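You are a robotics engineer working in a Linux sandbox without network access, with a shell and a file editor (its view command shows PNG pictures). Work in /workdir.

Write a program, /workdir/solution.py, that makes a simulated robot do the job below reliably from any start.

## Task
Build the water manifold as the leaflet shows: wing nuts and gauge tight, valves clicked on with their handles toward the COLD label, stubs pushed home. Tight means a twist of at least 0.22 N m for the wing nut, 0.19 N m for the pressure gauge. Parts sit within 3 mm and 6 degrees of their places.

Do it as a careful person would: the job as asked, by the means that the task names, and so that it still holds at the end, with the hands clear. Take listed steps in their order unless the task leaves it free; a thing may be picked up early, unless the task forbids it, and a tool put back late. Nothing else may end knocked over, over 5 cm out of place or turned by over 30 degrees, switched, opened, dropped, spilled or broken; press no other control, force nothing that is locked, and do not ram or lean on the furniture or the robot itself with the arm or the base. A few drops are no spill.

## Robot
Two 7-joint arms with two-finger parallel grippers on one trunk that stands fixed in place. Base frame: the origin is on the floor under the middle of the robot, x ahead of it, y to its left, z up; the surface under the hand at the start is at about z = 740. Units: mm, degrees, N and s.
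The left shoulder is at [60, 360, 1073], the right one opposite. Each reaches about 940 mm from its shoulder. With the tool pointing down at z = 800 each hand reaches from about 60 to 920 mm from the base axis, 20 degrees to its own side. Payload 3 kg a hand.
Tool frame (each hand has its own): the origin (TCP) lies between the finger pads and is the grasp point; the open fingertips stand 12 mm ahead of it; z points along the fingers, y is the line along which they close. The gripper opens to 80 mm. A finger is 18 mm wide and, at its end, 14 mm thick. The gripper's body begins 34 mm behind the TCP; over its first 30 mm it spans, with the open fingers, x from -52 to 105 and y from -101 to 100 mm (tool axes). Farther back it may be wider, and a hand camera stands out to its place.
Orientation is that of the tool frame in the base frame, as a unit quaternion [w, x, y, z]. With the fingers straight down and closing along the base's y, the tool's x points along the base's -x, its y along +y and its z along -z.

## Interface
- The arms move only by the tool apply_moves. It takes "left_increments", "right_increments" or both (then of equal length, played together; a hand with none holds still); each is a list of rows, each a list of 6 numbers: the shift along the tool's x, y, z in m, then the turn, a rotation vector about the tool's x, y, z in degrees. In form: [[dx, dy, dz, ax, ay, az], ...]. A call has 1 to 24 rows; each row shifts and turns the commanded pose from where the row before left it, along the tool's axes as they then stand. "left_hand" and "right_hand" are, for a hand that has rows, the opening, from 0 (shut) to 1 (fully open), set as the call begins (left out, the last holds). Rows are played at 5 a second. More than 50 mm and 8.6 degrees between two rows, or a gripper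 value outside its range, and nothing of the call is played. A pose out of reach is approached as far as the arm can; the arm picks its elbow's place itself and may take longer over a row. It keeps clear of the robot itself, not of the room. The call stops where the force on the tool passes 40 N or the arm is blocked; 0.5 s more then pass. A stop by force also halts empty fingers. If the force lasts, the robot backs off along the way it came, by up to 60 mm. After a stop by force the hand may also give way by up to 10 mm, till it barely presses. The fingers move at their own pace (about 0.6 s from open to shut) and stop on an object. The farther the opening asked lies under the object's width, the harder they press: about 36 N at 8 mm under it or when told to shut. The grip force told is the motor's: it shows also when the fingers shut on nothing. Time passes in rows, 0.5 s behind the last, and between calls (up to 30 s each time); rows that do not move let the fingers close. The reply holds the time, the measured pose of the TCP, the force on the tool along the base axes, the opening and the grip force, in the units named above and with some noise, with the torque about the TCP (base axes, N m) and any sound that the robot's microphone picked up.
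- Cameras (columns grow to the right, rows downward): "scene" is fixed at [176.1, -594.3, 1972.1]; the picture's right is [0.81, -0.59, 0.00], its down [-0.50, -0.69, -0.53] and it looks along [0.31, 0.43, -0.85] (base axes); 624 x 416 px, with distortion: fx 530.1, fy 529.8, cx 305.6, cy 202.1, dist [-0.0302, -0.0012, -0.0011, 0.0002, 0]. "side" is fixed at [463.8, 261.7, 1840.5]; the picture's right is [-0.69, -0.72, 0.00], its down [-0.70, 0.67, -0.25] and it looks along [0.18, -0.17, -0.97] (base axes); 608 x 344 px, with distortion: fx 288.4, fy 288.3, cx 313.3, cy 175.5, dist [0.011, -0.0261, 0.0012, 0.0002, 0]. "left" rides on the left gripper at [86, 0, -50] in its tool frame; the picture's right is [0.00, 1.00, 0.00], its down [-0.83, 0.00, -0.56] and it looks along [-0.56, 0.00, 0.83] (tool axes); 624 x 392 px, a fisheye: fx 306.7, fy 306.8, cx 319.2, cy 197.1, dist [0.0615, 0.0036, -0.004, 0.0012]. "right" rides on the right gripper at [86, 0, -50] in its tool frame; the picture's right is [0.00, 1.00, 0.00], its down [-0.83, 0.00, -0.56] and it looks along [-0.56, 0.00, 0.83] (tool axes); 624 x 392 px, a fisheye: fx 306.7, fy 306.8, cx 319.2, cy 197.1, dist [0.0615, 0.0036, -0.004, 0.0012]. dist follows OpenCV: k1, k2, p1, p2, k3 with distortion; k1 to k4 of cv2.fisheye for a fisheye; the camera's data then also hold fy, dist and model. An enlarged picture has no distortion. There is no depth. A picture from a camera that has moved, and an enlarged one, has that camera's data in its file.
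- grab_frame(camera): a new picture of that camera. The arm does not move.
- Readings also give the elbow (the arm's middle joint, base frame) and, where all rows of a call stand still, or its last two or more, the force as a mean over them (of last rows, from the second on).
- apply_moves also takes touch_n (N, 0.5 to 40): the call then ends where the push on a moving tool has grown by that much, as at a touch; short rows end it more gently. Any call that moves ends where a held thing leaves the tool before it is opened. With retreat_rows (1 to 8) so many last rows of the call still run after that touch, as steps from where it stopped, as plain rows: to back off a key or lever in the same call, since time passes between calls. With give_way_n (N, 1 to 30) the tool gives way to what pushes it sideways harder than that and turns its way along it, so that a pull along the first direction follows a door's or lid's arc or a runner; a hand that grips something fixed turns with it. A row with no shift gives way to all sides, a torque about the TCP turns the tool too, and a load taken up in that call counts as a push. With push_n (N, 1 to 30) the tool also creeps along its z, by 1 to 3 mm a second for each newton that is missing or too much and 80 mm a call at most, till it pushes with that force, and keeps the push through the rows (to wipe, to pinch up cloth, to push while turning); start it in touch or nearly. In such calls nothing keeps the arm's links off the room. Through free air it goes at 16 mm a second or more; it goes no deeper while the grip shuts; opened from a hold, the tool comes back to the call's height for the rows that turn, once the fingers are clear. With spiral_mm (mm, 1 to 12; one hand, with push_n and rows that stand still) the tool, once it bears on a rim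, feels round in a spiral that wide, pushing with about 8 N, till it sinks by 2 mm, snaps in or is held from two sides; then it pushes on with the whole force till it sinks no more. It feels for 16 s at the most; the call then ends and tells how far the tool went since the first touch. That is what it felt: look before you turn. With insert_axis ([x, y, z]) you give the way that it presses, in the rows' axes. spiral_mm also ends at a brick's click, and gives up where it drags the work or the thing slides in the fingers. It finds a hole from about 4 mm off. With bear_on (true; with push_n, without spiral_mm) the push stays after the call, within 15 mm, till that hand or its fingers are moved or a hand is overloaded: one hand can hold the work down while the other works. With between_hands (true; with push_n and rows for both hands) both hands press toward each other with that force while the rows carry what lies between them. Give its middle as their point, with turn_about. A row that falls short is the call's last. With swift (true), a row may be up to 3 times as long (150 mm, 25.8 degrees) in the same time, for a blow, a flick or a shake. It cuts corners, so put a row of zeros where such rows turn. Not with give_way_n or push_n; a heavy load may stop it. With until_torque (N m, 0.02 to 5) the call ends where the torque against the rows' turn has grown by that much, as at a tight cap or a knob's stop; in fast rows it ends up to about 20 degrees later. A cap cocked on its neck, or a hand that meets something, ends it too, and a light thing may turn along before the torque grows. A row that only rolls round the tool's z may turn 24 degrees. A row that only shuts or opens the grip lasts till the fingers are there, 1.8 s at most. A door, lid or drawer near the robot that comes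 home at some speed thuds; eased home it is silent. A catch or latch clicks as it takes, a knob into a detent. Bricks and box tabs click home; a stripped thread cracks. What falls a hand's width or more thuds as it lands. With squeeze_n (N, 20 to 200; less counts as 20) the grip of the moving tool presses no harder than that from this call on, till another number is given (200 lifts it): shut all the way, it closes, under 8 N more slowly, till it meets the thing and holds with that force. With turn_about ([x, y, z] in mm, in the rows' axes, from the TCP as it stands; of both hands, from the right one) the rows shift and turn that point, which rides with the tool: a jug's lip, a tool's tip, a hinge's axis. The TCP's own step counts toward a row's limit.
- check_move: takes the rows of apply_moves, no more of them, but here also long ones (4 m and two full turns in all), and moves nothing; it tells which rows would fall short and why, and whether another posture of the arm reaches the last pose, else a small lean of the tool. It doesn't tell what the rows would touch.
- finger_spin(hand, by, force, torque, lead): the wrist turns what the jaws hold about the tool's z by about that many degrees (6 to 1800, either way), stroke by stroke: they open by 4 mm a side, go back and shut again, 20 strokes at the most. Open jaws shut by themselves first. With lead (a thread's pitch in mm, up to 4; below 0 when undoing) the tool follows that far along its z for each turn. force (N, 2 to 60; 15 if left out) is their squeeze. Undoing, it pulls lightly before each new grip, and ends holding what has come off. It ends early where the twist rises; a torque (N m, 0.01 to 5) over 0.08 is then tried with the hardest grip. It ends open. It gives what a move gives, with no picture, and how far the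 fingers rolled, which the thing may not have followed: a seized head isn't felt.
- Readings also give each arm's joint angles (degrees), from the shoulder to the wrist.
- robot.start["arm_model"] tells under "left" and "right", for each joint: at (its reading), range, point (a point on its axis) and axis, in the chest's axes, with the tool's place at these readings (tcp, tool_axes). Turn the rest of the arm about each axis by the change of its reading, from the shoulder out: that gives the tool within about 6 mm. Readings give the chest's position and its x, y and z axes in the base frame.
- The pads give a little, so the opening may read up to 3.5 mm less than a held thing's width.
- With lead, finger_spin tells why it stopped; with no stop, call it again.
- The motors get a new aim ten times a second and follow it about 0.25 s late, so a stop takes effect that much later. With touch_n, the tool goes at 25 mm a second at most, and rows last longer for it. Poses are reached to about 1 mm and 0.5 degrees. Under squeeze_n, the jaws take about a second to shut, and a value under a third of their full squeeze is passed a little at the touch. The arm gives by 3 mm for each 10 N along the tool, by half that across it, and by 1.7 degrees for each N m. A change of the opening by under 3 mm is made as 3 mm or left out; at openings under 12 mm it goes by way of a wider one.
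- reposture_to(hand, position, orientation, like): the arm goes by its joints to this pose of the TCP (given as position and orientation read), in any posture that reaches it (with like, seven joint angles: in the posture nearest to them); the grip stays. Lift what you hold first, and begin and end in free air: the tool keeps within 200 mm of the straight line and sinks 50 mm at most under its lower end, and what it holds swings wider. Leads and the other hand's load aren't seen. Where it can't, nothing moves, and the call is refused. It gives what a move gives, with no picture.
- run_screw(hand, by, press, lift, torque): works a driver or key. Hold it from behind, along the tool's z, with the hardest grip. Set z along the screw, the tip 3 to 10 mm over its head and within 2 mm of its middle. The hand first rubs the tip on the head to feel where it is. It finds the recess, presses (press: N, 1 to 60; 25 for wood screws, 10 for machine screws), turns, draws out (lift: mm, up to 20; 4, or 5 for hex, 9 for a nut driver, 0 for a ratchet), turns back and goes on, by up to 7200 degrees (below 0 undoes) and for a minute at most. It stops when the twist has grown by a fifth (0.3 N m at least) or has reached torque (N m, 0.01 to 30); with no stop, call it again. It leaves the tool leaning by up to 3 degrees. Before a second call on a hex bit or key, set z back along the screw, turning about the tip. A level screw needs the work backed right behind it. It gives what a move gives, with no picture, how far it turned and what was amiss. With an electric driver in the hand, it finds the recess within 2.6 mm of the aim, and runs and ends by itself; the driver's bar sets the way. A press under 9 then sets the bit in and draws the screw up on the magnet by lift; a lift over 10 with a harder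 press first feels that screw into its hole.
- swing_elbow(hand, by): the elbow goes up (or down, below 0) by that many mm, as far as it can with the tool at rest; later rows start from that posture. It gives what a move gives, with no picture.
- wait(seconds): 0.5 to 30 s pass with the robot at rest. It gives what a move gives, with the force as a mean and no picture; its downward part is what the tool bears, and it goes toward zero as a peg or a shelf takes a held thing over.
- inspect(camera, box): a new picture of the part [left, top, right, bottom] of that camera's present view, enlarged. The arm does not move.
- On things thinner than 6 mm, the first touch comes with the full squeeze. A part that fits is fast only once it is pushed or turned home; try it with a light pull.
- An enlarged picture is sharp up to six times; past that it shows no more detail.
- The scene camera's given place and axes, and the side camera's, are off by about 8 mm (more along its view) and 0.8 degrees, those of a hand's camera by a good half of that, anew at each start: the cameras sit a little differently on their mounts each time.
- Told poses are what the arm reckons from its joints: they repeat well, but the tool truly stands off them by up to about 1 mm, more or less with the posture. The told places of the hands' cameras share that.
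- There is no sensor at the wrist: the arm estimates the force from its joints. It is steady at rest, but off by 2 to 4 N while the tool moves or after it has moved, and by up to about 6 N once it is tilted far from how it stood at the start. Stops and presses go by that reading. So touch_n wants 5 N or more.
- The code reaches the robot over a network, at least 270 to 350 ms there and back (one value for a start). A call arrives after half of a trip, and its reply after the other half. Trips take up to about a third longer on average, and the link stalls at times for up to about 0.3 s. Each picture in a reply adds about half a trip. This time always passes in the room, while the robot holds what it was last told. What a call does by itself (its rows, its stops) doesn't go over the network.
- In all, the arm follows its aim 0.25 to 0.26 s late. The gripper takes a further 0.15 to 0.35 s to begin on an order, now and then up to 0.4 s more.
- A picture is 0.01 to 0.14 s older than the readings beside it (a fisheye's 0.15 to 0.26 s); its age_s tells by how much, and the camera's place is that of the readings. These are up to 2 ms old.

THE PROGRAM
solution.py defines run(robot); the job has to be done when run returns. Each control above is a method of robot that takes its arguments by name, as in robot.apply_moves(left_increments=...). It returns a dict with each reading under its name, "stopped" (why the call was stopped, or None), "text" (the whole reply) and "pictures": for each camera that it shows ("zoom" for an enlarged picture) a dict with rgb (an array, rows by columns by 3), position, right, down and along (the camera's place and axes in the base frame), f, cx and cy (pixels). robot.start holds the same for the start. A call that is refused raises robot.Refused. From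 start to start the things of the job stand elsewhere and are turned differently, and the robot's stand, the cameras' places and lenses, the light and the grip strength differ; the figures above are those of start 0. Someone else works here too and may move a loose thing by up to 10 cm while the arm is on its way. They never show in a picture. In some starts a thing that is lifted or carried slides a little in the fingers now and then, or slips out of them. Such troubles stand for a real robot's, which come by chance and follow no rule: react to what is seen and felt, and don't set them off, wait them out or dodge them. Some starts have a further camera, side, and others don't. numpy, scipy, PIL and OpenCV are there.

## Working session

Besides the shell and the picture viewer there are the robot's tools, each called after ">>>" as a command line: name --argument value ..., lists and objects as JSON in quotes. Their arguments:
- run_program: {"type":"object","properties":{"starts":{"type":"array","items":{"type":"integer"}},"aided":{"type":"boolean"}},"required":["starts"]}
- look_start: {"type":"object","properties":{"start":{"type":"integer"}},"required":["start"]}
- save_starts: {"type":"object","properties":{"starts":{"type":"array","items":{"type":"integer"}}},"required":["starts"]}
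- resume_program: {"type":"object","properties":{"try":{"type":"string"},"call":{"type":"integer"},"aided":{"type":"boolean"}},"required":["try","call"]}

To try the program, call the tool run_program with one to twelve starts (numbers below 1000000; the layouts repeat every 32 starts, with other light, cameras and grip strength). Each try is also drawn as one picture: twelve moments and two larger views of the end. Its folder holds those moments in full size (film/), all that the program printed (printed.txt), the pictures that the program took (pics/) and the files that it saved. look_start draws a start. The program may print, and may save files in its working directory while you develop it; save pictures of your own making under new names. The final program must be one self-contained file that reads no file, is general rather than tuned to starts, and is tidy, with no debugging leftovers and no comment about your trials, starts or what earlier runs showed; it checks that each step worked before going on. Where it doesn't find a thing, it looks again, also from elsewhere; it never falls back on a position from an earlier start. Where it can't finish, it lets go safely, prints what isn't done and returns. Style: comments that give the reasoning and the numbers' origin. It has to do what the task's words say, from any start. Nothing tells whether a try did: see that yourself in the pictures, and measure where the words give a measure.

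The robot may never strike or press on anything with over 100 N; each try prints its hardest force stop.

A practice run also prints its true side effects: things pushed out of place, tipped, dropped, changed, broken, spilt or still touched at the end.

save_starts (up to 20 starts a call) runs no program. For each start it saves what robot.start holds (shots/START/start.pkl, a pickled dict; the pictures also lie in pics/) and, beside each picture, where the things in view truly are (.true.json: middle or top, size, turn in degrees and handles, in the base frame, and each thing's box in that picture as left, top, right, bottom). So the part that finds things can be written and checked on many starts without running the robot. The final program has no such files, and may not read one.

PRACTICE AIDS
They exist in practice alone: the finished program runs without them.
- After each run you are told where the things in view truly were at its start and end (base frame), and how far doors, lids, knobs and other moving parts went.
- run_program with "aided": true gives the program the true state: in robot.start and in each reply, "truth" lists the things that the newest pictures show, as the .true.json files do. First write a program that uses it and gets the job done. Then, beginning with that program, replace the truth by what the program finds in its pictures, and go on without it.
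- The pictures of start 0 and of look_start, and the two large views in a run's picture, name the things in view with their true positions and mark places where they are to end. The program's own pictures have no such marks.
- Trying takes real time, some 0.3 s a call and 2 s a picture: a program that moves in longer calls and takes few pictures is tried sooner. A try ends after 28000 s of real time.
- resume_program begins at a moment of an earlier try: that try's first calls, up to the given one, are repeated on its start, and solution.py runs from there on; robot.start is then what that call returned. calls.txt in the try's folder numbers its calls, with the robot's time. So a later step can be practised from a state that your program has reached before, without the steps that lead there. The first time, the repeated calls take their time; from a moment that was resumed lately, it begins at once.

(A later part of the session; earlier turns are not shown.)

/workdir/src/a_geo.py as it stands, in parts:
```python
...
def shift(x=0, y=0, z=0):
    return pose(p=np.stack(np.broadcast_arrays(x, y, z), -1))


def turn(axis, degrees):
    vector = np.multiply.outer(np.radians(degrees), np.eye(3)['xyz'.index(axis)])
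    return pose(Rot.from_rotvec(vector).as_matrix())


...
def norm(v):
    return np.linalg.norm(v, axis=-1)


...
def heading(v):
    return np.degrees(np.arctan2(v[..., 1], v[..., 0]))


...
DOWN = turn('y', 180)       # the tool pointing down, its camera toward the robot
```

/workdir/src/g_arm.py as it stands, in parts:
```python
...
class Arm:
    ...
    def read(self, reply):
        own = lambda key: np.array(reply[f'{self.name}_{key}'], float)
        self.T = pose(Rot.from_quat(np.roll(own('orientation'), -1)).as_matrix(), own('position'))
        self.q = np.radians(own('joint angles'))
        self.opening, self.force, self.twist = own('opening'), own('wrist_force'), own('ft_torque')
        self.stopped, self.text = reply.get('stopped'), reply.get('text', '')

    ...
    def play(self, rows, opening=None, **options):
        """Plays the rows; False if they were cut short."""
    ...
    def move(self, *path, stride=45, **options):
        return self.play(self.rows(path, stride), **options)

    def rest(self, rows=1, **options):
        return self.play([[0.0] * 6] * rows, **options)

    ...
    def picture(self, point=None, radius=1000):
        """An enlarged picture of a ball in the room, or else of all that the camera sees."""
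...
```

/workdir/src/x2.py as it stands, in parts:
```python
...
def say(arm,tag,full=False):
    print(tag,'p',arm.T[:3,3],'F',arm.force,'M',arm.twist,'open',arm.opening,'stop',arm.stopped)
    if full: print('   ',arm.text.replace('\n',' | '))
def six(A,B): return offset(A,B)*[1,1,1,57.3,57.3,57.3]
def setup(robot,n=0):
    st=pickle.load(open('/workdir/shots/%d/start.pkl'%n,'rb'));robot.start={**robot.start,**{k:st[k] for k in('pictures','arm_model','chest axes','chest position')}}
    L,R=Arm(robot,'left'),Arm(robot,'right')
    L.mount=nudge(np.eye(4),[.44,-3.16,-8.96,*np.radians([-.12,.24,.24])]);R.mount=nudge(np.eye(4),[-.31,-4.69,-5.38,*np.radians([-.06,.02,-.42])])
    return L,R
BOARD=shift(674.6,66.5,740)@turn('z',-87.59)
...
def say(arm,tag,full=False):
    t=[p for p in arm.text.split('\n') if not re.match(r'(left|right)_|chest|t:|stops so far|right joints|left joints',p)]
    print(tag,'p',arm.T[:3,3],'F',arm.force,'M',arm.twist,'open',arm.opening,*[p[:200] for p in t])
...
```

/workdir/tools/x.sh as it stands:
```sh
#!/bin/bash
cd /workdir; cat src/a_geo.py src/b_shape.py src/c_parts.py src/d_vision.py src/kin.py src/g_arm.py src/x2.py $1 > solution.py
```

>>> resume_program --try "014_start0" --call 103

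```text
start 0: the program ran to its end; ended at 224 s after 25 calls; force stops 0; side effects: wm nut0 is still touched; picture: runs/015_start0/film.png
truly, at the start (base frame, mm): manifold backboard middle [674.0, 66.0, 775.0], turned -88.0 degrees; cold manifold middle [543.0, 60.0, 761.0], turned -89.0 degrees; pipe stub middle [791.0, -182.0, 793.0], turned -60.0 degrees; pipe stub middle [837.0, -261.0, 793.0], turned -60.0 degrees; pipe stub middle [860.0, -301.0, 793.0], turned -60.0 degrees; hot manifold middle [826.0, 18.0, 761.0], turned -90.0 degrees; pipe stub middle [814.0, -222.0, 793.0], turned -60.0 degrees; pipe stub middle [883.0, -341.0, 793.0], turned -60.0 degrees; clamp strap middle [710.0, -346.0, 748.0], turned -15.0 degrees; clamp strap middle [621.0, -190.0, 748.0], turned 159.0 degrees; shutoff valve middle [516.0, 479.0, 756.0], turned 155.0 degrees; shutoff valve middle [595.0, 335.0, 760.0], turned -38.0 degrees; shutoff valve middle [587.0, 397.0, 761.0], turned -108.0 degrees; shutoff valve middle [819.0, 250.0, 751.0], turned -90.0 degrees; shutoff valve middle [516.0, 390.0, 751.0], turned 115.0 degrees; wing nut middle [516.0, -286.0, 749.0], turned -37.0 degrees
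truly, at the end (base frame, mm): manifold backboard middle [667.0, 47.0, 775.0], turned -89.0 degrees; cold manifold middle [625.0, 35.0, 785.0], turned -89.0 degrees; pipe stub middle [791.0, -182.0, 793.0], turned -60.0 degrees; pipe stub middle [837.0, -261.0, 793.0], turned -60.0 degrees; pipe stub middle [860.0, -301.0, 793.0], turned -60.0 degrees; hot manifold middle [709.0, 35.0, 785.0], turned -89.0 degrees; pipe stub middle [814.0, -222.0, 793.0], turned -60.0 degrees; pipe stub middle [883.0, -341.0, 793.0], turned -60.0 degrees; clamp strap middle [669.0, -76.0, 789.0], turned 96.0 degrees; clamp strap middle [621.0, -190.0, 748.0], turned 159.0 degrees; shutoff valve middle [516.0, 479.0, 756.0], turned 155.0 degrees; shutoff valve middle [595.0, 335.0, 760.0], turned -38.0 degrees; shutoff valve middle [587.0, 397.0, 761.0], turned -108.0 degrees; shutoff valve middle [819.0, 250.0, 751.0], turned -90.0 degrees; shutoff valve middle [516.0, 390.0, 751.0], turned 115.0 degrees; wing nut middle [669.0, -75.0, 812.0], turned -6.0 degrees
    grip p [680.  -56.3 822.4] yaw -90 F [-0.1  3.3 -0.4] Mz -0.1 open 42.6 
    turn p [680.1 -55.8 820.9] yaw 90 F [-4.3  3.2  5.9] Mz -0.02 open 42.6 
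    grip p [680.1 -56.  818.8] yaw -90 F [-1.   3.2 -1. ] Mz -0.04 open 42.6 
    turn p [680.1 -56.3 818.3] yaw 90 F [-1.4  1.9  3.3] Mz -0.03 open 42.6 
    grip p [680.7 -55.9 816.4] yaw -90 F [0.7 3.2 0. ] Mz -0.01 open 42.6 
    turn p [680.6 -55.8 814.1] yaw 90 F [2.1 1.3 1.7] Mz -0.05 open 42.6 
    grip p [680.7 -56.  812.8] yaw -90 F [0.7 2.8 0. ] Mz 0.06 open 42.6 
    turn p [680.6 -56.2 813.1] yaw 90 F [-1.3  2.5  1.4] Mz -0.08 open 42.6 
    grip p [680.8 -55.6 811.5] yaw -90 F [-2.   1.8  3.7] Mz -0.03 open 42.9 
    turn p [680.6 -57.4 811.5] yaw 90 F [-1.5  0.5  2.7] Mz 0.04 open 42.6 
    grip p [680.7 -54.2 810.8] yaw -89 F [0.9 6.9 0.1] Mz -0.12 open 0.0 
    turn p [684.1 -56.4 810. ] yaw 173 F [ 1.1  2.2 -1.2] Mz -0.08 open 0.0 stopped in row 7 (right hand): the torque grew by the amount asked; the commanded pose is now the measured one
    rest p [683.8 -56.  809.9] yaw 172 F [ 0.3  1.4 -1.6] Mz -0.1 open 0.0 
.67, 1.5, -1.53]
right_ft_torque: [-0.25, -0.03, -0.1]
right_opening: 0.0
right_finger_force: 28.0
right_joint angles: [38.6, 44.8, -13.9, 94.5, 12.5, 39.0, 26.9]
right_elbow: [291.0, -201.0, 1240.8]
right joints allow a turn about the tool's z of: [110.0, -270.0]
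chest position: [0.2, 0.1, 1073.0]
chest axes: [[1.0, 0.0, 0.0], [0.0, 1.0, 0.0], [0.0, 0.0, 1.0]]
stops so far: 2, the hardest at 40 N
```

View /workdir/runs/015_start0/film.png

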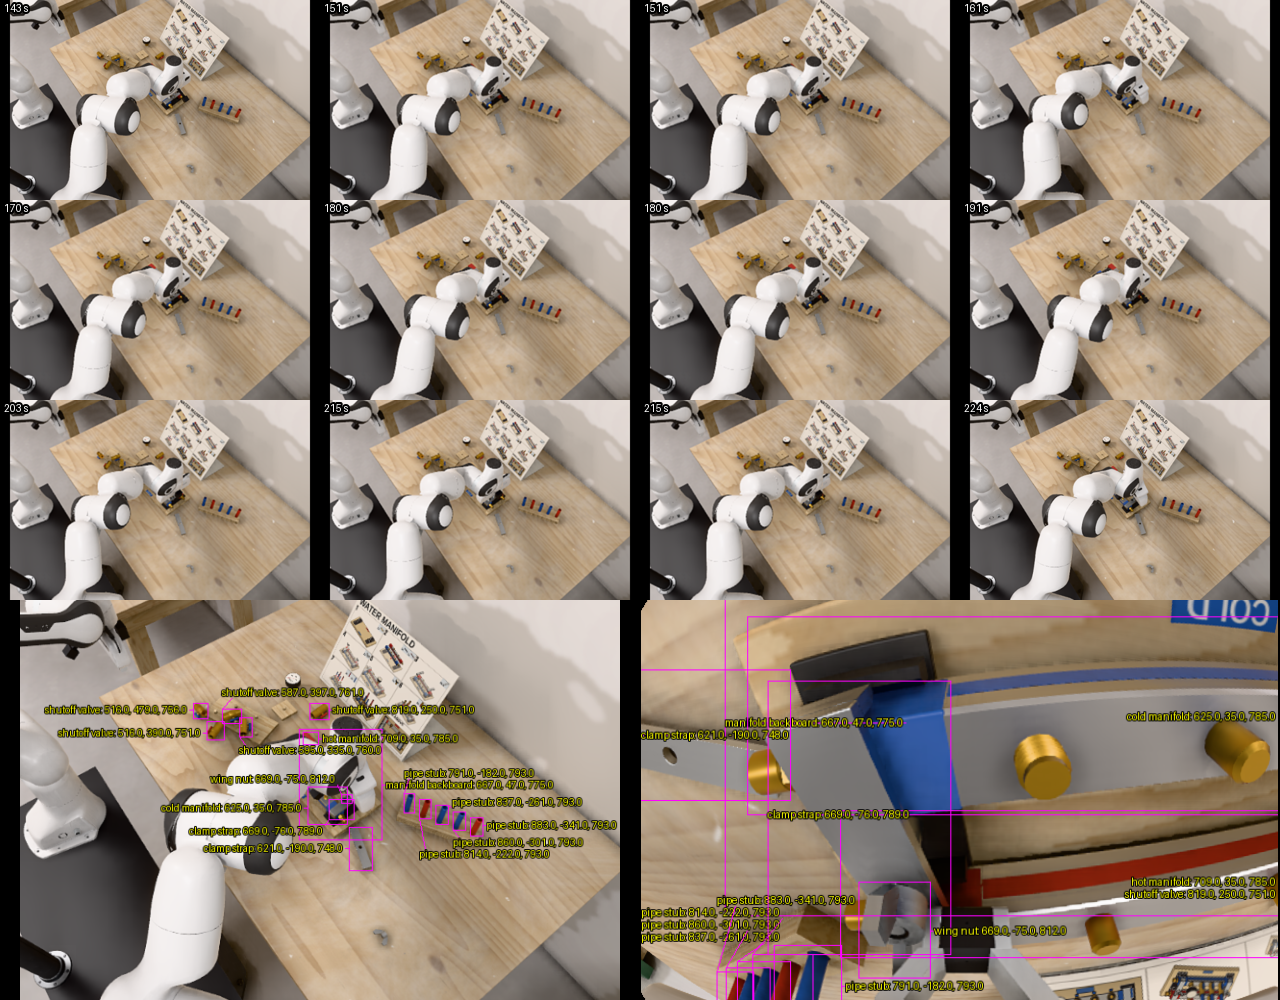

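```bash
cd /workdir
cat > /tmp/e5.py <<'E'
def tq(arm,tag): print('   ',tag,'p',arm.T[:3,3],'yaw %.0f'%heading(arm.T[:3,0]),'F',arm.force,'Mz',arm.twist[2],'open',arm.opening,(arm.stopped or '')[:190],*re.findall(r'(?:sound|heard).*',arm.text))
def run(robot):
    L,R=setup(robot);R.wood=L.wood=(0.2,0.25)
    R.rest(opening=56);R.rest(2);R.aim=R.T
    base=shift(679.9,-55.9,824)@turn('z',-90)@DOWN@turn('z',180)@turn('z',180)
    print(six(R.T,base@turn('z',180)))
    if abs(six(R.T,base@turn('z',180))[5])>20: base=base@turn('z',180)
    R.move(base@turn('z',180))
    for k in range(18):
        R.play([[0,0,0,0,0,-22.5]]*8);R.rest(opening=0);o=R.opening;m=R.twist[2]
        ok=R.play([[0,0,.000625/12,0,0,15]]*12,until_torque=.2);tq(R,'%.1f %.2f turn'%(o,m))
        if not ok:
            R.rest(3);tq(R,'rest');break
        R.rest(opening=56)
E
tools/x.sh /tmp/e5.py
```

```text
(no output)
```

>>> resume_program --try "014_start0" --call 103

```text
start 0: the program ran to its end; ended at 245 s after 35 calls; force stops 0; side effects: wm nut0 is still touched; picture: runs/016_start0/film.png
truly, at the start (base frame, mm): manifold backboard middle [674.0, 66.0, 775.0], turned -88.0 degrees; cold manifold middle [543.0, 60.0, 761.0], turned -89.0 degrees; pipe stub middle [791.0, -182.0, 793.0], turned -60.0 degrees; pipe stub middle [837.0, -261.0, 793.0], turned -60.0 degrees; pipe stub middle [860.0, -301.0, 793.0], turned -60.0 degrees; hot manifold middle [826.0, 18.0, 761.0], turned -90.0 degrees; pipe stub middle [814.0, -222.0, 793.0], turned -60.0 degrees; pipe stub middle [883.0, -341.0, 793.0], turned -60.0 degrees; clamp strap middle [710.0, -346.0, 748.0], turned -15.0 degrees; clamp strap middle [621.0, -190.0, 748.0], turned 159.0 degrees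; shutoff valve middle [516.0, 479.0, 756.0], turned 155.0 degrees; shutoff valve middle [595.0, 335.0, 760.0], turned -38.0 degrees; shutoff valve middle [587.0, 397.0, 761.0], turned -108.0 degrees; shutoff valve middle [819.0, 250.0, 751.0], turned -90.0 degrees; shutoff valve middle [516.0, 390.0, 751.0], turned 115.0 degrees; wing nut middle [516.0, -286.0, 749.0], turned -37.0 degrees
truly, at the end (base frame, mm): manifold backboard middle [675.0, 66.0, 775.0], turned -87.0 degrees; cold manifold middle [633.0, 52.0, 785.0], turned -87.0 degrees; pipe stub middle [791.0, -182.0, 793.0], turned -60.0 degrees; pipe stub middle [837.0, -261.0, 793.0], turned -60.0 degrees; pipe stub middle [860.0, -301.0, 793.0], turned -60.0 degrees; hot manifold middle [718.0, 56.0, 785.0], turned -87.0 degrees; pipe stub middle [814.0, -222.0, 793.0], turned -60.0 degrees; pipe stub middle [883.0, -341.0, 793.0], turned -60.0 degrees; clamp strap middle [680.0, -55.0, 789.0], turned 93.0 degrees; clamp strap middle [621.0, -190.0, 748.0], turned 159.0 degrees; shutoff valve middle [516.0, 479.0, 756.0], turned 155.0 degrees; shutoff valve middle [595.0, 335.0, 760.0], turned -38.0 degrees; shutoff valve middle [587.0, 397.0, 761.0], turned -108.0 degrees; shutoff valve middle [819.0, 250.0, 751.0], turned -90.0 degrees; shutoff valve middle [516.0, 390.0, 751.0], turned 115.0 degrees; wing nut middle [681.0, -56.0, 810.0], turned -109.0 degrees
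[   0.7    -0.2    -0.4     5.21   -0.13 -179.78]
    42.6 0.01 turn p [680.2 -55.9 822.5] yaw 90 F [-3.6  2.  -0.2] Mz -0.03 open 42.6 
    42.6 -0.03 turn p [680.5 -55.4 821.1] yaw 90 F [-4.7  1.9  1.8] Mz -0.09 open 42.6 
    42.6 -0.07 turn p [680.6 -56.  819.4] yaw 90 F [ 0.8  2.8 -0.8] Mz -0.06 open 42.6 
    42.6 0.01 turn p [680.6 -56.1 818.4] yaw 90 F [-4.1  0.6  2.8] Mz -0.06 open 42.6 
    42.6 -0.03 turn p [680.5 -56.1 817.5] yaw 90 F [0.1 0.4 2.3] Mz -0.05 open 42.6 
    42.6 -0.09 turn p [680.5 -56.  816.1] yaw 90 F [ 0.   0.4 -0.4] Mz -0.01 open 42.6 
    42.6 0.05 turn p [680.5 -55.8 815.3] yaw 90 F [-0.1  4.2  1.8] Mz -0.05 open 42.6 
    42.6 -0.10 turn p [680.9 -56.  813.7] yaw 163 F [-0.3  2.5 -1. ] Mz -0.01 open 42.6 stopped in row 9 (right hand): the torque grew by the amount asked; the commanded pose is now the measured one
    rest p [680.9 -56.  813.7] yaw 163 F [-1.   2.6 -1.1] Mz -0.06 open 42.6
```

```bash
cd /workdir; tail -1 runs/016_start0/calls.txt; cat > /tmp/e6.py <<'E'
def tq(arm,tag): print(tag,arm.T[:3,3],'yaw %.1f'%heading(arm.T[:3,0]),'Mz',arm.twist[2],'o',arm.opening,(arm.stopped or '')[:60],*re.findall(r'(?:sound|heard).*',arm.text))
def run(robot):
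    L,R=setup(robot);R.wood=L.wood=(0.2,0.25)
    A=R
    A.rest(opening=56);A.move(shift(z=60)@A.aim)
    m=[]
    for i in range(8): A.rest();m.append(np.r_[A.T[:3,3],A.twist[2]])
    print(np.array(m).T)
    for k in range(2):
        A.play([[0,0,0,0,0,-22.5]]*8);tq(A,'back');A.rest(opening=0);tq(A,'shut')
        A.play([[0,0,0,0,0,15]]*12,until_torque=.2);tq(A,'turn')
        A.rest(opening=56);tq(A,'open')
    A.play([[0,0,0,0,0,-22.5]]*8)
    for step in(15,5,1.5):
        m=[]
        for i in range(7): A.play([[0,0,0,0,0,step]]);m.append(A.twist[2])
        print(step,np.array(m))
    m=[]
    for i in range(7): A.play([[0,0,0,0,0,-3]]);m.append(A.twist[2])
    print(np.array(m))
    for thr in(.05,.08,.12,.16):
        A.play([[0,0,0,0,0,-22.5]]*5);A.play([[0,0,0,0,0,5]]*22,until_torque=thr);tq(A,'thr %.2f'%thr)
E
tools/x.sh /tmp/e6.py
```

```text
138 244.4 s apply_moves
```

>>> resume_program --try "016_start0" --call 138

```text
start 0: the program ran to its end; ended at 327 s after 55 calls; force stops 0; side effects: none; picture: runs/017_start0/film.png
truly, at the start (base frame, mm): manifold backboard middle [674.0, 66.0, 775.0], turned -88.0 degrees; cold manifold middle [543.0, 60.0, 761.0], turned -89.0 degrees; pipe stub middle [791.0, -182.0, 793.0], turned -60.0 degrees; pipe stub middle [837.0, -261.0, 793.0], turned -60.0 degrees; pipe stub middle [860.0, -301.0, 793.0], turned -60.0 degrees; hot manifold middle [826.0, 18.0, 761.0], turned -90.0 degrees; pipe stub middle [814.0, -222.0, 793.0], turned -60.0 degrees; pipe stub middle [883.0, -341.0, 793.0], turned -60.0 degrees; clamp strap middle [710.0, -346.0, 748.0], turned -15.0 degrees; clamp strap middle [621.0, -190.0, 748.0], turned 159.0 degrees; shutoff valve middle [516.0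, 479.0, 756.0], turned 155.0 degrees; shutoff valve middle [595.0, 335.0, 760.0], turned -38.0 degrees; shutoff valve middle [587.0, 397.0, 761.0], turned -108.0 degrees; shutoff valve middle [819.0, 250.0, 751.0], turned -90.0 degrees; shutoff valve middle [516.0, 390.0, 751.0], turned 115.0 degrees; wing nut middle [516.0, -286.0, 749.0], turned -37.0 degrees
truly, at the end (base frame, mm): manifold backboard middle [675.0, 66.0, 775.0], turned -87.0 degrees; cold manifold middle [633.0, 52.0, 785.0], turned -87.0 degrees; pipe stub middle [791.0, -182.0, 793.0], turned -60.0 degrees; pipe stub middle [837.0, -261.0, 793.0], turned -60.0 degrees; pipe stub middle [860.0, -301.0, 793.0], turned -60.0 degrees; hot manifold middle [718.0, 56.0, 785.0], turned -87.0 degrees; pipe stub middle [814.0, -222.0, 793.0], turned -60.0 degrees; pipe stub middle [883.0, -341.0, 793.0], turned -60.0 degrees; clamp strap middle [680.0, -55.0, 789.0], turned 93.0 degrees; clamp strap middle [621.0, -190.0, 748.0], turned 159.0 degrees; shutoff valve middle [516.0, 479.0, 756.0], turned 155.0 degrees; shutoff valve middle [595.0, 335.0, 760.0], turned -38.0 degrees; shutoff valve middle [587.0, 397.0, 761.0], turned -108.0 degrees; shutoff valve middle [819.0, 250.0, 751.0], turned -90.0 degrees; shutoff valve middle [516.0, 390.0, 751.0], turned 115.0 degrees; wing nut middle [681.0, -56.0, 810.0], turned -109.0 degrees
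[[681.   681.   681.   681.   681.   681.   681.   681.  ]
 [-56.3  -56.3  -56.3  -56.3  -56.3  -56.3  -56.3  -56.3 ]
 [873.8  873.7  873.7  873.7  873.7  873.7  873.7  873.7 ]
 [ -0.05  -0.04  -0.03  -0.05  -0.03  -0.04  -0.03  -0.04]]
back [680.9 -56.1 873.8] yaw -16.3 Mz -0.06 o 55.7 
shut [680.8 -56.4 873.7] yaw -16.8 Mz -0.08 o 0.0 
turn [680.9 -55.8 874. ] yaw 162.8 Mz -0.01 o 0.0 
open [681.1 -56.1 874.2] yaw 163.2 Mz -0.01 o 55.7 
back [680.4 -56.  874. ] yaw -16.6 Mz -0.05 o 55.7 
shut [680.5 -56.1 873.5] yaw -16.9 Mz -0.01 o 0.0 
turn [680.7 -56.5 873.8] yaw 163.0 Mz 0.01 o 0.0 
open [680.9 -56.5 874. ] yaw 163.2 Mz -0.01 o 56.3 
15 [ 0.01  0.01 -0.16 -0.05 -0.07 -0.06 -0.15]
5 [-0.12 -0.04  0.1  -0.08 -0.04 -0.05 -0.06]
1.5 [-0.08  0.   -0.09 -0.11 -0.17 -0.19 -0.2 ]
[-0.14 -0.11 -0.15 -0.16 -0.06  0.   -0.08]
thr 0.05 [681.3 -57.8 873.9] yaw -77.3 Mz -0.13 o 56.3 stopped in row 11 (right hand): the torque grew by the amoun
thr 0.08 [681.2 -56.9 873.8] yaw 20.1 Mz 0.09 o 56.3 stopped in row 4 (right hand): the torque grew by the amount
thr 0.12 [681.  -57.5 873. ] yaw -20.8 Mz -0.06 o 56.3 
thr 0.16 [681.  -57.4 873.1] yaw 75.3 Mz -0.01 o 56.3 stopped in row 4 (right hand): the torque grew by the amount
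```

```bash
cd /workdir; cat > /tmp/e7.py <<'E'
def tq(arm,tag): print(tag,arm.T[:3,3],'yaw %.1f'%heading(arm.T[:3,0]),'Mz',arm.twist[2],'o',arm.opening,(arm.stopped or '')[:60],*re.findall(r'(?:sound|heard).*',arm.text))
def run(robot):
    L,R=setup(robot);R.wood=L.wood=(0.2,0.25)
    A=R
    A.rest(opening=56);A.move(shift(z=4)@A.aim);tq(A,'up')
    for by in(60,120,180):
        r=robot.finger_spin(hand='right',by=by,lead=1.25,torque=.3,force=30);A.read(r);A.aim=A.T
        say(A,'spin %d'%by);tq(A,'');print(r['t'],[k for k in r if not k.startswith(('left','right','chest'))])
        v=A.picture(A.T[:3,3],45);cv2.imwrite('s%d.png'%by,v.rgb[...,::-1])
E
tools/x.sh /tmp/e7.py
```

```text
(no output)
```

>>> resume_program --try "016_start0" --call 138

```text
start 0: the program ran to its end; ended at 295 s after 8 calls; force stops 0; side effects: none; picture: runs/018_start0/film.png
truly, at the start (base frame, mm): manifold backboard middle [674.0, 66.0, 775.0], turned -88.0 degrees; cold manifold middle [543.0, 60.0, 761.0], turned -89.0 degrees; pipe stub middle [791.0, -182.0, 793.0], turned -60.0 degrees; pipe stub middle [837.0, -261.0, 793.0], turned -60.0 degrees; pipe stub middle [860.0, -301.0, 793.0], turned -60.0 degrees; hot manifold middle [826.0, 18.0, 761.0], turned -90.0 degrees; pipe stub middle [814.0, -222.0, 793.0], turned -60.0 degrees; pipe stub middle [883.0, -341.0, 793.0], turned -60.0 degrees; clamp strap middle [710.0, -346.0, 748.0], turned -15.0 degrees; clamp strap middle [621.0, -190.0, 748.0], turned 159.0 degrees; shutoff valve middle [516.0, 479.0, 756.0], turned 155.0 degrees; shutoff valve middle [595.0, 335.0, 760.0], turned -38.0 degrees; shutoff valve middle [587.0, 397.0, 761.0], turned -108.0 degrees; shutoff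 valve middle [819.0, 250.0, 751.0], turned -90.0 degrees; shutoff valve middle [516.0, 390.0, 751.0], turned 115.0 degrees; wing nut middle [516.0, -286.0, 749.0], turned -37.0 degrees
truly, at the end (base frame, mm): manifold backboard middle [675.0, 66.0, 775.0], turned -87.0 degrees; cold manifold middle [633.0, 52.0, 785.0], turned -87.0 degrees; pipe stub middle [791.0, -182.0, 793.0], turned -60.0 degrees; pipe stub middle [837.0, -261.0, 793.0], turned -60.0 degrees; pipe stub middle [860.0, -301.0, 793.0], turned -60.0 degrees; hot manifold middle [718.0, 56.0, 785.0], turned -87.0 degrees; pipe stub middle [814.0, -222.0, 793.0], turned -60.0 degrees; pipe stub middle [883.0, -341.0, 793.0], turned -60.0 degrees; clamp strap middle [680.0, -56.0, 789.0], turned 93.0 degrees; clamp strap middle [621.0, -190.0, 748.0], turned 159.0 degrees; shutoff valve middle [516.0, 479.0, 756.0], turned 155.0 degrees; shutoff valve middle [595.0, 335.0, 760.0], turned -38.0 degrees; shutoff valve middle [587.0, 397.0, 761.0], turned -108.0 degrees; shutoff valve middle [819.0, 250.0, 751.0], turned -90.0 degrees; shutoff valve middle [516.0, 390.0, 751.0], turned 115.0 degrees; wing nut middle [681.0, -56.0, 809.0], turned 70.0 degrees
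up [680.9 -56.1 817.9] yaw 163.0 Mz -0.08 o 55.7 
spin 60 p [681.  -56.  817.6] F [-0.1  2.2 -0.4] M [-0.37 -0.06 -0.05] open 64.6 fingers rolled: 60.0 strokes: 1
 [681.  -56.  817.6] yaw 103.2 Mz -0.05 o 64.6 
253.7 ['stopped', 'text', 't', 'stops so far', 'fingers rolled', 'strokes', 'pictures']
spin 120 p [680.7 -56.5 813.9] F [-0.2  1.2 -0.6] M [-0.16 -0.1  -0.05] open 17.0 fingers rolled: 0.0 strokes: 0 stopped: the grip shut on nothing
 [680.7 -56.5 813.9] yaw 163.2 Mz -0.05 o 17.0 the grip shut on nothing
272.9 ['stopped', 'text', 't', 'stops so far', 'fingers rolled', 'strokes', 'pictures']
spin 180 p [680.8 -55.9 813.3] F [ 0.1  1.5 -1.5] M [-0.3  -0.12 -0.04] open 47.7 fingers rolled: 180.0 strokes: 2
 [680.8 -55.9 813.3] yaw 103.4 Mz -0.04 o 47.7 
294.5 ['stopped', 'text', 't', 'stops so far', 'fingers rolled', 'strokes', 'pictures']
```

```bash
cd /workdir; cat > /tmp/e8.py <<'E'
def tq(arm,tag): print(tag,arm.T[:3,3],'yaw %.1f'%heading(arm.T[:3,0]),'Mz',arm.twist[2],'o',arm.opening,(arm.stopped or '')[:60],*re.findall(r'(?:sound|heard).*',arm.text))
def run(robot):
    L,R=setup(robot);R.wood=L.wood=(0.2,0.25)
    A=R
    A.rest(opening=56);A.move(shift(z=4)@A.aim);tq(A,'up');A.play([[0,0,0,0,0,-22.5]]*8);tq(A,'back')
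    for k in range(5):
        A.rest(opening=0);tq(A,'shut');m=[];bad=0
        for i in range(18):
            A.play([[0,0,.000625/18,0,0,10]]);m.append([A.twist[2],six(A.aim,A.T)[5],A.T[2,3],A.opening])
            if re.findall(r'(?:sound|heard).*',A.text): tq(A,'snd')
            if A.twist[2]>.4: bad+=1
            if bad>=4 or A.stopped: break
        print(np.array(m).T)
        A.rest(opening=56);tq(A,'open')
        if bad: break
        A.play([[0,0,0,0,0,-22.5]]*8);tq(A,'back')
E
tools/x.sh /tmp/e8.py
```

```text
(no output)
```

>>> resume_program --try "016_start0" --call 138

```text
start 0: the program ran to its end; ended at 351 s after 84 calls; force stops 0; side effects: none; picture: runs/019_start0/film.png
truly, at the start (base frame, mm): manifold backboard middle [674.0, 66.0, 775.0], turned -88.0 degrees; cold manifold middle [543.0, 60.0, 761.0], turned -89.0 degrees; pipe stub middle [791.0, -182.0, 793.0], turned -60.0 degrees; pipe stub middle [837.0, -261.0, 793.0], turned -60.0 degrees; pipe stub middle [860.0, -301.0, 793.0], turned -60.0 degrees; hot manifold middle [826.0, 18.0, 761.0], turned -90.0 degrees; pipe stub middle [814.0, -222.0, 793.0], turned -60.0 degrees; pipe stub middle [883.0, -341.0, 793.0], turned -60.0 degrees; clamp strap middle [710.0, -346.0, 748.0], turned -15.0 degrees; clamp strap middle [621.0, -190.0, 748.0], turned 159.0 degrees; shutoff valve middle [516.0, 479.0, 756.0], turned 155.0 degrees; shutoff valve middle [595.0, 335.0, 760.0], turned -38.0 degrees; shutoff valve middle [587.0, 397.0, 761.0], turned -108.0 degrees; shutoff valve middle [819.0, 250.0, 751.0], turned -90.0 degrees; shutoff valve middle [516.0, 390.0, 751.0], turned 115.0 degrees; wing nut middle [516.0, -286.0, 749.0], turned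 -37.0 degrees
truly, at the end (base frame, mm): manifold backboard middle [674.0, 66.0, 775.0], turned -87.0 degrees; cold manifold middle [633.0, 53.0, 785.0], turned -87.0 degrees; pipe stub middle [791.0, -182.0, 793.0], turned -60.0 degrees; pipe stub middle [837.0, -261.0, 793.0], turned -60.0 degrees; pipe stub middle [860.0, -301.0, 793.0], turned -60.0 degrees; hot manifold middle [717.0, 56.0, 785.0], turned -88.0 degrees; pipe stub middle [814.0, -222.0, 793.0], turned -60.0 degrees; pipe stub middle [883.0, -341.0, 793.0], turned -60.0 degrees; clamp strap middle [679.0, -55.0, 789.0], turned 92.0 degrees; clamp strap middle [621.0, -190.0, 748.0], turned 159.0 degrees; shutoff valve middle [516.0, 479.0, 756.0], turned 155.0 degrees; shutoff valve middle [595.0, 335.0, 760.0], turned -38.0 degrees; shutoff valve middle [587.0, 397.0, 761.0], turned -108.0 degrees; shutoff valve middle [819.0, 250.0, 751.0], turned -90.0 degrees; shutoff valve middle [516.0, 390.0, 751.0], turned 115.0 degrees; wing nut middle [680.0, -56.0, 808.0], turned -31.0 degrees
  -0.1   -0.17  -0.16   0.06  -0.05  -0.16   0.03  -0.08  -0.14  -0.06   0.01  -0.1   -0.07  -0.01]
 [  0.06  -0.07   0.35   0.3    0.28   0.35   0.26   0.13   0.03   0.36   0.36   0.09   0.12   0.2    0.23   0.23   0.26   0.23]
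 [817.9  817.8  817.8  817.8  817.7  817.7  817.7  817.6  817.6  817.6  817.5  817.5  817.5  817.4  817.4  817.4  817.3  817.3 ]
 [ 42.6   42.6   42.6   42.6   42.6   42.6   42.6   42.6   42.6   42.6   42.6   42.6   42.6   42.6   42.6   42.6   42.6   42.6 ]]
open [680.8 -56.  817.4] yaw 163.2 Mz 0.07 o 56.6 
back [680.8 -56.  818.1] yaw -16.3 Mz 0.0 o 56.6 
shut [680.9 -56.3 817.8] yaw -16.7 Mz -0.01 o 42.6 
[[ -0.16  -0.1   -0.02  -0.07  -0.14  -0.18  -0.07   0.05  -0.11  -0.04  -0.01  -0.07  -0.08  -0.17  -0.06  -0.13  -0.11  -0.14]
 [  0.09   0.04   0.1    0.3    0.28   0.1    0.02  -0.03   0.03   0.36   0.36   0.09   0.27   0.09   0.23   0.34   0.26   0.34]
 [817.7  817.7  817.6  817.6  817.4  817.4  817.4  817.3  817.3  817.2  817.2  817.2  817.1  817.1  817.   817.   817.   816.9 ]
 [ 42.6   42.6   42.6   42.6   42.6   42.6   42.6   42.6   42.6   42.6   42.6   42.6   42.6   42.6   42.6   42.6   42.6   42.6 ]]
open [681.  -56.4 817.5] yaw 163.4 Mz -0.08 o 55.7 
back [680.6 -56.1 817.7] yaw -16.4 Mz -0.04 o 55.7 
shut [680.6 -56.4 817.1] yaw -16.8 Mz -0.02 o 42.6 
[[ -0.09  -0.16  -0.07  -0.14  -0.06  -0.03  -0.09  -0.04   0.01   0.04  -0.11  -0.11  -0.08  -0.12  -0.11   0.02  -0.1    0.01]
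 [  0.06   0.41   0.35   0.2    0.18   0.26   0.35   0.37   0.1    0.11   0.25  -0.01   0.27   0.09   0.12   0.34   0.03   0.23]
 [817.1  817.1  817.   817.   816.9  816.9  816.9  816.9  816.9  816.8  816.8  816.7  816.7  816.6  816.6  816.6  816.5  816.5 ]
 [ 42.6   42.6   42.6   42.6   42.6   42.6   42.6   42.6   42.6   42.6   42.6   42.6   42.6   42.6   42.6   42.6   42.6   42.6 ]]
open [681.1 -56.5 817.4] yaw 163.1 Mz -0.05 o 55.7 
back [680.2 -56.  817.2] yaw -16.1 Mz -0.18 o 55.7 
shut [680.6 -56.3 817.4] yaw -16.6 Mz -0.15 o 42.6 
[[ -0.08  -0.02  -0.06  -0.09  -0.1    0.05  -0.05   0.05   0.18   0.25   0.18   0.25   0.45   0.09  -0.08  -0.11]
 [  0.31   0.3    0.35   0.3    0.12   0.1    0.1    0.21   0.44   0.52   0.92   1.07   1.21   0.34   0.12   0.  ]
 [817.4  817.4  817.3  817.3  817.5  817.4  817.4  817.4  817.4  817.4  817.4  817.5  817.7  818.   818.4  817.1 ]
 [ 42.6   42.6   42.6   42.6   42.6   42.6   42.6   42.6   42.6   42.6   42.6   42.6   42.6   41.9   40.    16.6 ]]
open [680.4 -56.  817.1] yaw -177.2 Mz 0.07 o 56.3
```

```bash
cd /workdir; grep -c snd runs/019_start0/printed.txt; tail -1 runs/019_start0/calls.txt; cat > /tmp/e9.py <<'E'
def tq(arm,tag): print(tag,arm.T[:3,3],'yaw %.1f'%heading(arm.T[:3,0]),'Mz',arm.twist[2],'o',arm.opening,(arm.stopped or '')[:60],*re.findall(r'(?:sound|heard).*',arm.text))
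def run(robot):
    L,R=setup(robot);R.wood=L.wood=(0.2,0.25)
    A=R
    A.play([[0,0,0,0,0,-146/8]]*8);tq(A,'back');A.move(shift(z=811.5-A.T[2,3])@A.aim,stride=2)
    A.rest(opening=0);tq(A,'shut');m=[]
    for i in range(30):
        A.play([[0,0,0,0,0,4]]);m.append([A.twist[2],six(A.aim,A.T)[5],A.opening,norm(A.force[:2])])
        if re.findall(r'(?:sound|heard).*',A.text): tq(A,'snd %d'%i)
        if A.twist[2]>1.6 or A.stopped: break
    print(np.array(m).T)
    A.rest(opening=56);tq(A,'open')
E
tools/x.sh /tmp/e9.py
```

```text
0
222 351.1 s apply_moves
```

>>> resume_program --try "019_start0" --call 222

```text
start 0: the program ran to its end; ended at 391 s after 34 calls; force stops 0; side effects: none; picture: runs/020_start0/film.png
truly, at the start (base frame, mm): manifold backboard middle [674.0, 66.0, 775.0], turned -88.0 degrees; cold manifold middle [543.0, 60.0, 761.0], turned -89.0 degrees; pipe stub middle [791.0, -182.0, 793.0], turned -60.0 degrees; pipe stub middle [837.0, -261.0, 793.0], turned -60.0 degrees; pipe stub middle [860.0, -301.0, 793.0], turned -60.0 degrees; hot manifold middle [826.0, 18.0, 761.0], turned -90.0 degrees; pipe stub middle [814.0, -222.0, 793.0], turned -60.0 degrees; pipe stub middle [883.0, -341.0, 793.0], turned -60.0 degrees; clamp strap middle [710.0, -346.0, 748.0], turned -15.0 degrees; clamp strap middle [621.0, -190.0, 748.0], turned 159.0 degrees; shutoff valve middle [516.0, 479.0, 756.0], turned 155.0 degrees; shutoff valve middle [595.0, 335.0, 760.0], turned -38.0 degrees; shutoff valve middle [587.0, 397.0, 761.0], turned -108.0 degrees; shutoff valve middle [819.0, 250.0, 751.0], turned -90.0 degrees; shutoff valve middle [516.0, 390.0, 751.0], turned 115.0 degrees; wing nut middle [516.0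, -286.0, 749.0], turned -37.0 degrees
truly, at the end (base frame, mm): manifold backboard middle [674.0, 66.0, 775.0], turned -88.0 degrees; cold manifold middle [633.0, 53.0, 785.0], turned -88.0 degrees; pipe stub middle [791.0, -182.0, 793.0], turned -60.0 degrees; pipe stub middle [837.0, -261.0, 793.0], turned -60.0 degrees; pipe stub middle [860.0, -301.0, 793.0], turned -60.0 degrees; hot manifold middle [717.0, 56.0, 785.0], turned -88.0 degrees; pipe stub middle [814.0, -222.0, 793.0], turned -60.0 degrees; pipe stub middle [883.0, -341.0, 793.0], turned -60.0 degrees; clamp strap middle [679.0, -55.0, 789.0], turned 92.0 degrees; clamp strap middle [621.0, -190.0, 748.0], turned 159.0 degrees; shutoff valve middle [516.0, 479.0, 756.0], turned 155.0 degrees; shutoff valve middle [595.0, 335.0, 760.0], turned -38.0 degrees; shutoff valve middle [587.0, 397.0, 761.0], turned -108.0 degrees; shutoff valve middle [819.0, 250.0, 751.0], turned -90.0 degrees; shutoff valve middle [516.0, 390.0, 751.0], turned 115.0 degrees; wing nut middle [680.0, -56.0, 808.0], turned -108.0 degrees
back [680.3 -55.8 817.2] yaw -30.6 Mz -0.06 o 56.3 
shut [680.6 -56.4 811.9] yaw -31.2 Mz 0.08 o 16.6 
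[[ 0.27  0.26  0.21  0.23  0.18  0.13 -0.01 -0.08  0.22  0.39  0.48  0.4   0.41  0.4   0.36  0.65  0.77  0.81  0.68  0.73  0.86  0.99  1.09  1.05  1.26  1.27  1.26
   1.38  1.45  1.67]
 [ 0.81  0.72  0.66  0.44  0.44  0.24  0.29  0.02  0.87  0.65  1.05  0.65  0.74  0.85  1.2   1.15  1.25  1.6   1.77  1.99  2.11  2.14  2.03  2.39  2.29  2.65  2.95
   2.77  3.    2.94]
 [16.6  16.6  17.   17.   17.   17.   16.6  16.6  16.6  16.6  16.6  16.6  16.6  16.6  16.6  16.6  16.6  16.6  17.   17.   17.   17.   17.   17.3  17.3  17.3  17.6
  17.9  18.2  18.9 ]
 [ 2.01  3.16  0.72  2.14  3.32  2.75  3.09  4.97  4.65  2.91  2.84  2.42  3.09  1.    3.    1.4   1.61  1.34  3.61  5.22  4.32  4.03  4.39  5.31  4.57  2.91  4.2
   4.88  4.49  3.61]]
open [680.6 -56.1 811.1] yaw -151.0 Mz 0.05 o 56.0
```

```bash
cd /workdir
for d in runs/*; do echo $d $(stat -c '%y' $d/printed.txt | cut -c12-19) $(tail -1 $d/calls.txt) $(ls $d/pics 2>/dev/null| grep -c png) first $(ls -tr --time-style=+%T -l $d/pics 2>/dev/null | sed -n 2p | awk '{print $6}'); done; ls -la --time-style=+%T /tmp/e*.py
```

```text
runs/002_start1 4 first 00:00:00
runs/004_start2 12:03:15 12 5.7 s inspect 16 first 00:00:00
runs/005_start2 12:07:10 36 55.3 s inspect 22 first 00:00:00
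runs/006_start2 12:12:40 50 82.9 s inspect 20 first 00:00:00
runs/007_start0 12:18:21 22 40.9 s inspect 14 first 00:00:00
runs/007_start1 12:16:43 22 41.4 s inspect 14 first 00:00:00
runs/007_start10 12:17:27 22 40.5 s inspect 14 first 00:00:00
runs/007_start11 12:16:45 22 41.8 s inspect 14 first 00:00:00
runs/007_start2 12:16:39 22 40.9 s inspect 14 first 00:00:00
runs/007_start3 12:18:25 22 41.8 s inspect 14 first 00:00:00
runs/007_start4 12:17:32 22 41.9 s inspect 14 first 00:00:00
runs/007_start5 12:17:30 22 42.6 s inspect 14 first 00:00:00
runs/007_start6 12:17:33 22 41.7 s inspect 14 first 00:00:00
runs/007_start7 12:18:25 22 40.6 s inspect 14 first 00:00:00
runs/007_start8 12:16:43 22 39.5 s inspect 14 first 00:00:00
runs/007_start9 12:18:25 22 43.5 s inspect 14 first 00:00:00
runs/008_start0 12:24:31 1 1.9 s reposture_to 4 first 00:00:00
runs/009_start0 12:28:30 38 81.1 s inspect 22 first 00:00:00
runs/010_start0 12:38:48 41 58.2 s inspect 11 first 00:00:00
runs/011_start0 12:44:28 28 41.3 s apply_moves 0 first
runs/012_start0 12:49:58 79 132.2 s apply_moves 9 first 00:00:00
runs/013_start0 12:56:15 89 145.2 s apply_moves 7 first 00:00:00
runs/014_start0 13:01:26 103 163.4 s apply_moves 1 first 00:00:00
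runs/015_start0 13:06:26 128 224.0 s apply_moves 0 first
runs/016_start0 13:11:22 138 244.4 s apply_moves 0 first
runs/017_start0 13:18:20 193 326.8 s apply_moves 0 first
runs/018_start0 13:21:45 146 294.9 s inspect 3 first 00:00:00
runs/019_start0 13:27:58 222 351.1 s apply_moves 0 first
runs/020_start0 13:36:30 256 390.4 s apply_moves 0 first
-rw-r--r-- 1 agent agent 2225 12:36:18 /tmp/e1.py
-rw-r--r-- 1 agent agent 1951 12:42:34 /tmp/e2.py
-rw-r--r-- 1 agent agent 2248 12:52:53 /tmp/e3.py
-rw-r--r-- 1 agent agent  678 12:58:24 /tmp/e4.py
-rw-r--r-- 1 agent agent  812 13:08:01 /tmp/e5.py
-rw-r--r-- 1 agent agent 1025 13:13:02 /tmp/e6.py
-rw-r--r-- 1 agent agent  615 13:19:18 /tmp/e7.py
-rw-r--r-- 1 agent agent  842 13:22:52 /tmp/e8.py
-rw-r--r-- 1 agent agent  680 13:29:29 /tmp/e9.pystat: cannot statx 'runs/002_start1/printed.txt': No such file or directory
tail: cannot open 'runs/002_start1/calls.txt' for reading: No such file or directory
```

```bash
cd /workdir; tail -22 /tmp/e1.py; python3 -c "
import json;d=json.load(open('shots/0/pics/000_scene.true.json'))
for t in (d if isinstance(d,list) else d['things']):
    if 'valve' in str(t) : print(t)
"
```

```text
    R.move(shift(z=10)@R.T);say(R,'up10')
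    print(robot.check_move(right_increments=[[0,0,-.1,0,0,0],[0,0,0,0,0,200],[-.6,0,0,0,0,0]]))
    R.move(shift(z=150)@R.T,opening=50)
    for m,lane in((cold,-LANE),(hot,LANE)):
        grip=shift(0,0,17)@turn('z',0)@DOWN
        R.move(shift(z=100)@m.T@grip,opening=50);say(R,'hover');print(np.degrees(R.q))
        v=R.picture();fit([m],[v],[board],slack=.01);draw(v,[m,board],'m%d'%lane);print(m.T[:3,3],heading(m.T[:3,0]))
        if m is hot:
            R.move(shift(z=30)@m.T@grip);R.move(m.T@grip,touch_n=6);say(R,'down',True)
            if R.stopped: R.move(shift(z=100)@R.T);return
        else: R.move(m.T@grip);say(R,'down')
        R.rest(opening=0);say(R,'shut',True)
        G=inv(R.T)@m.T
        R.move(shift(z=90)@R.T);R.rest(3);say(R,'lifted')
        goal=board.T@shift(0,lane,CRADLE_FLOOR)
        R.move(shift(z=66)@goal@inv(G),shift(z=25)@goal@inv(G));say(R,'over')
        v=R.picture();m.T=v.tool@G;m.give=np.array([3,3,3,.05,.05,.05]);fit([m,board],[v],slack=.01);draw(v,[m,board],'h%d'%lane)
        print('slid',six(v.tool@G,m.T),'board',six(BOARD,board.T));G=inv(v.tool)@m.T;goal=board.T@shift(0,lane,CRADLE_FLOOR)
        R.move(shift(z=15)@goal@inv(G));say(R,'aim')
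        R.move(shift(z=-4)@goal@inv(G),touch_n=8);say(R,'touch',True);print(six(goal,R.T@G))
        R.rest(opening=45);R.move(shift(z=110)@R.T)
        v=R.picture();m.T=goal;fit([m,board],[v],slack=.01);draw(v,[m,board],'p%d'%lane);print('placed',six(board.T@shift(0,lane,CRADLE_FLOOR),m.T))
{'name': 'shutoff valve', 'centre': [516.0, 479.0, 756.0], 'size': [25.0, 37.0, 56.0], 'yaw': 155.0, 'tilt': 106, 'foot_top_z': [729.0, 783.0], 'box': [181, 108, 195, 123]}
{'name': 'shutoff valve', 'centre': [595.0, 335.0, 760.0], 'size': [25.0, 37.0, 56.0], 'yaw': -38.0, 'tilt': 92, 'foot_top_z': [742.0, 779.0], 'box': [228, 123, 241, 142]}
{'name': 'shutoff valve', 'centre': [587.0, 397.0, 761.0], 'size': [25.0, 37.0, 56.0], 'yaw': -108.0, 'tilt': 91, 'foot_top_z': [743.0, 778.0], 'box': [210, 113, 228, 128]}
{'name': 'shutoff valve', 'centre': [819.0, 250.0, 751.0], 'size': [25.0, 37.0, 56.0], 'yaw': -90.0, 'tilt': 92, 'foot_top_z': [732.0, 769.0], 'box': [301, 107, 321, 124]}
{'name': 'shutoff valve', 'centre': [516.0, 390.0, 751.0], 'size': [25.0, 37.0, 56.0], 'yaw': 115.0, 'tilt': 92, 'foot_top_z': [732.0, 769.0], 'box': [194, 126, 212, 145]}
```

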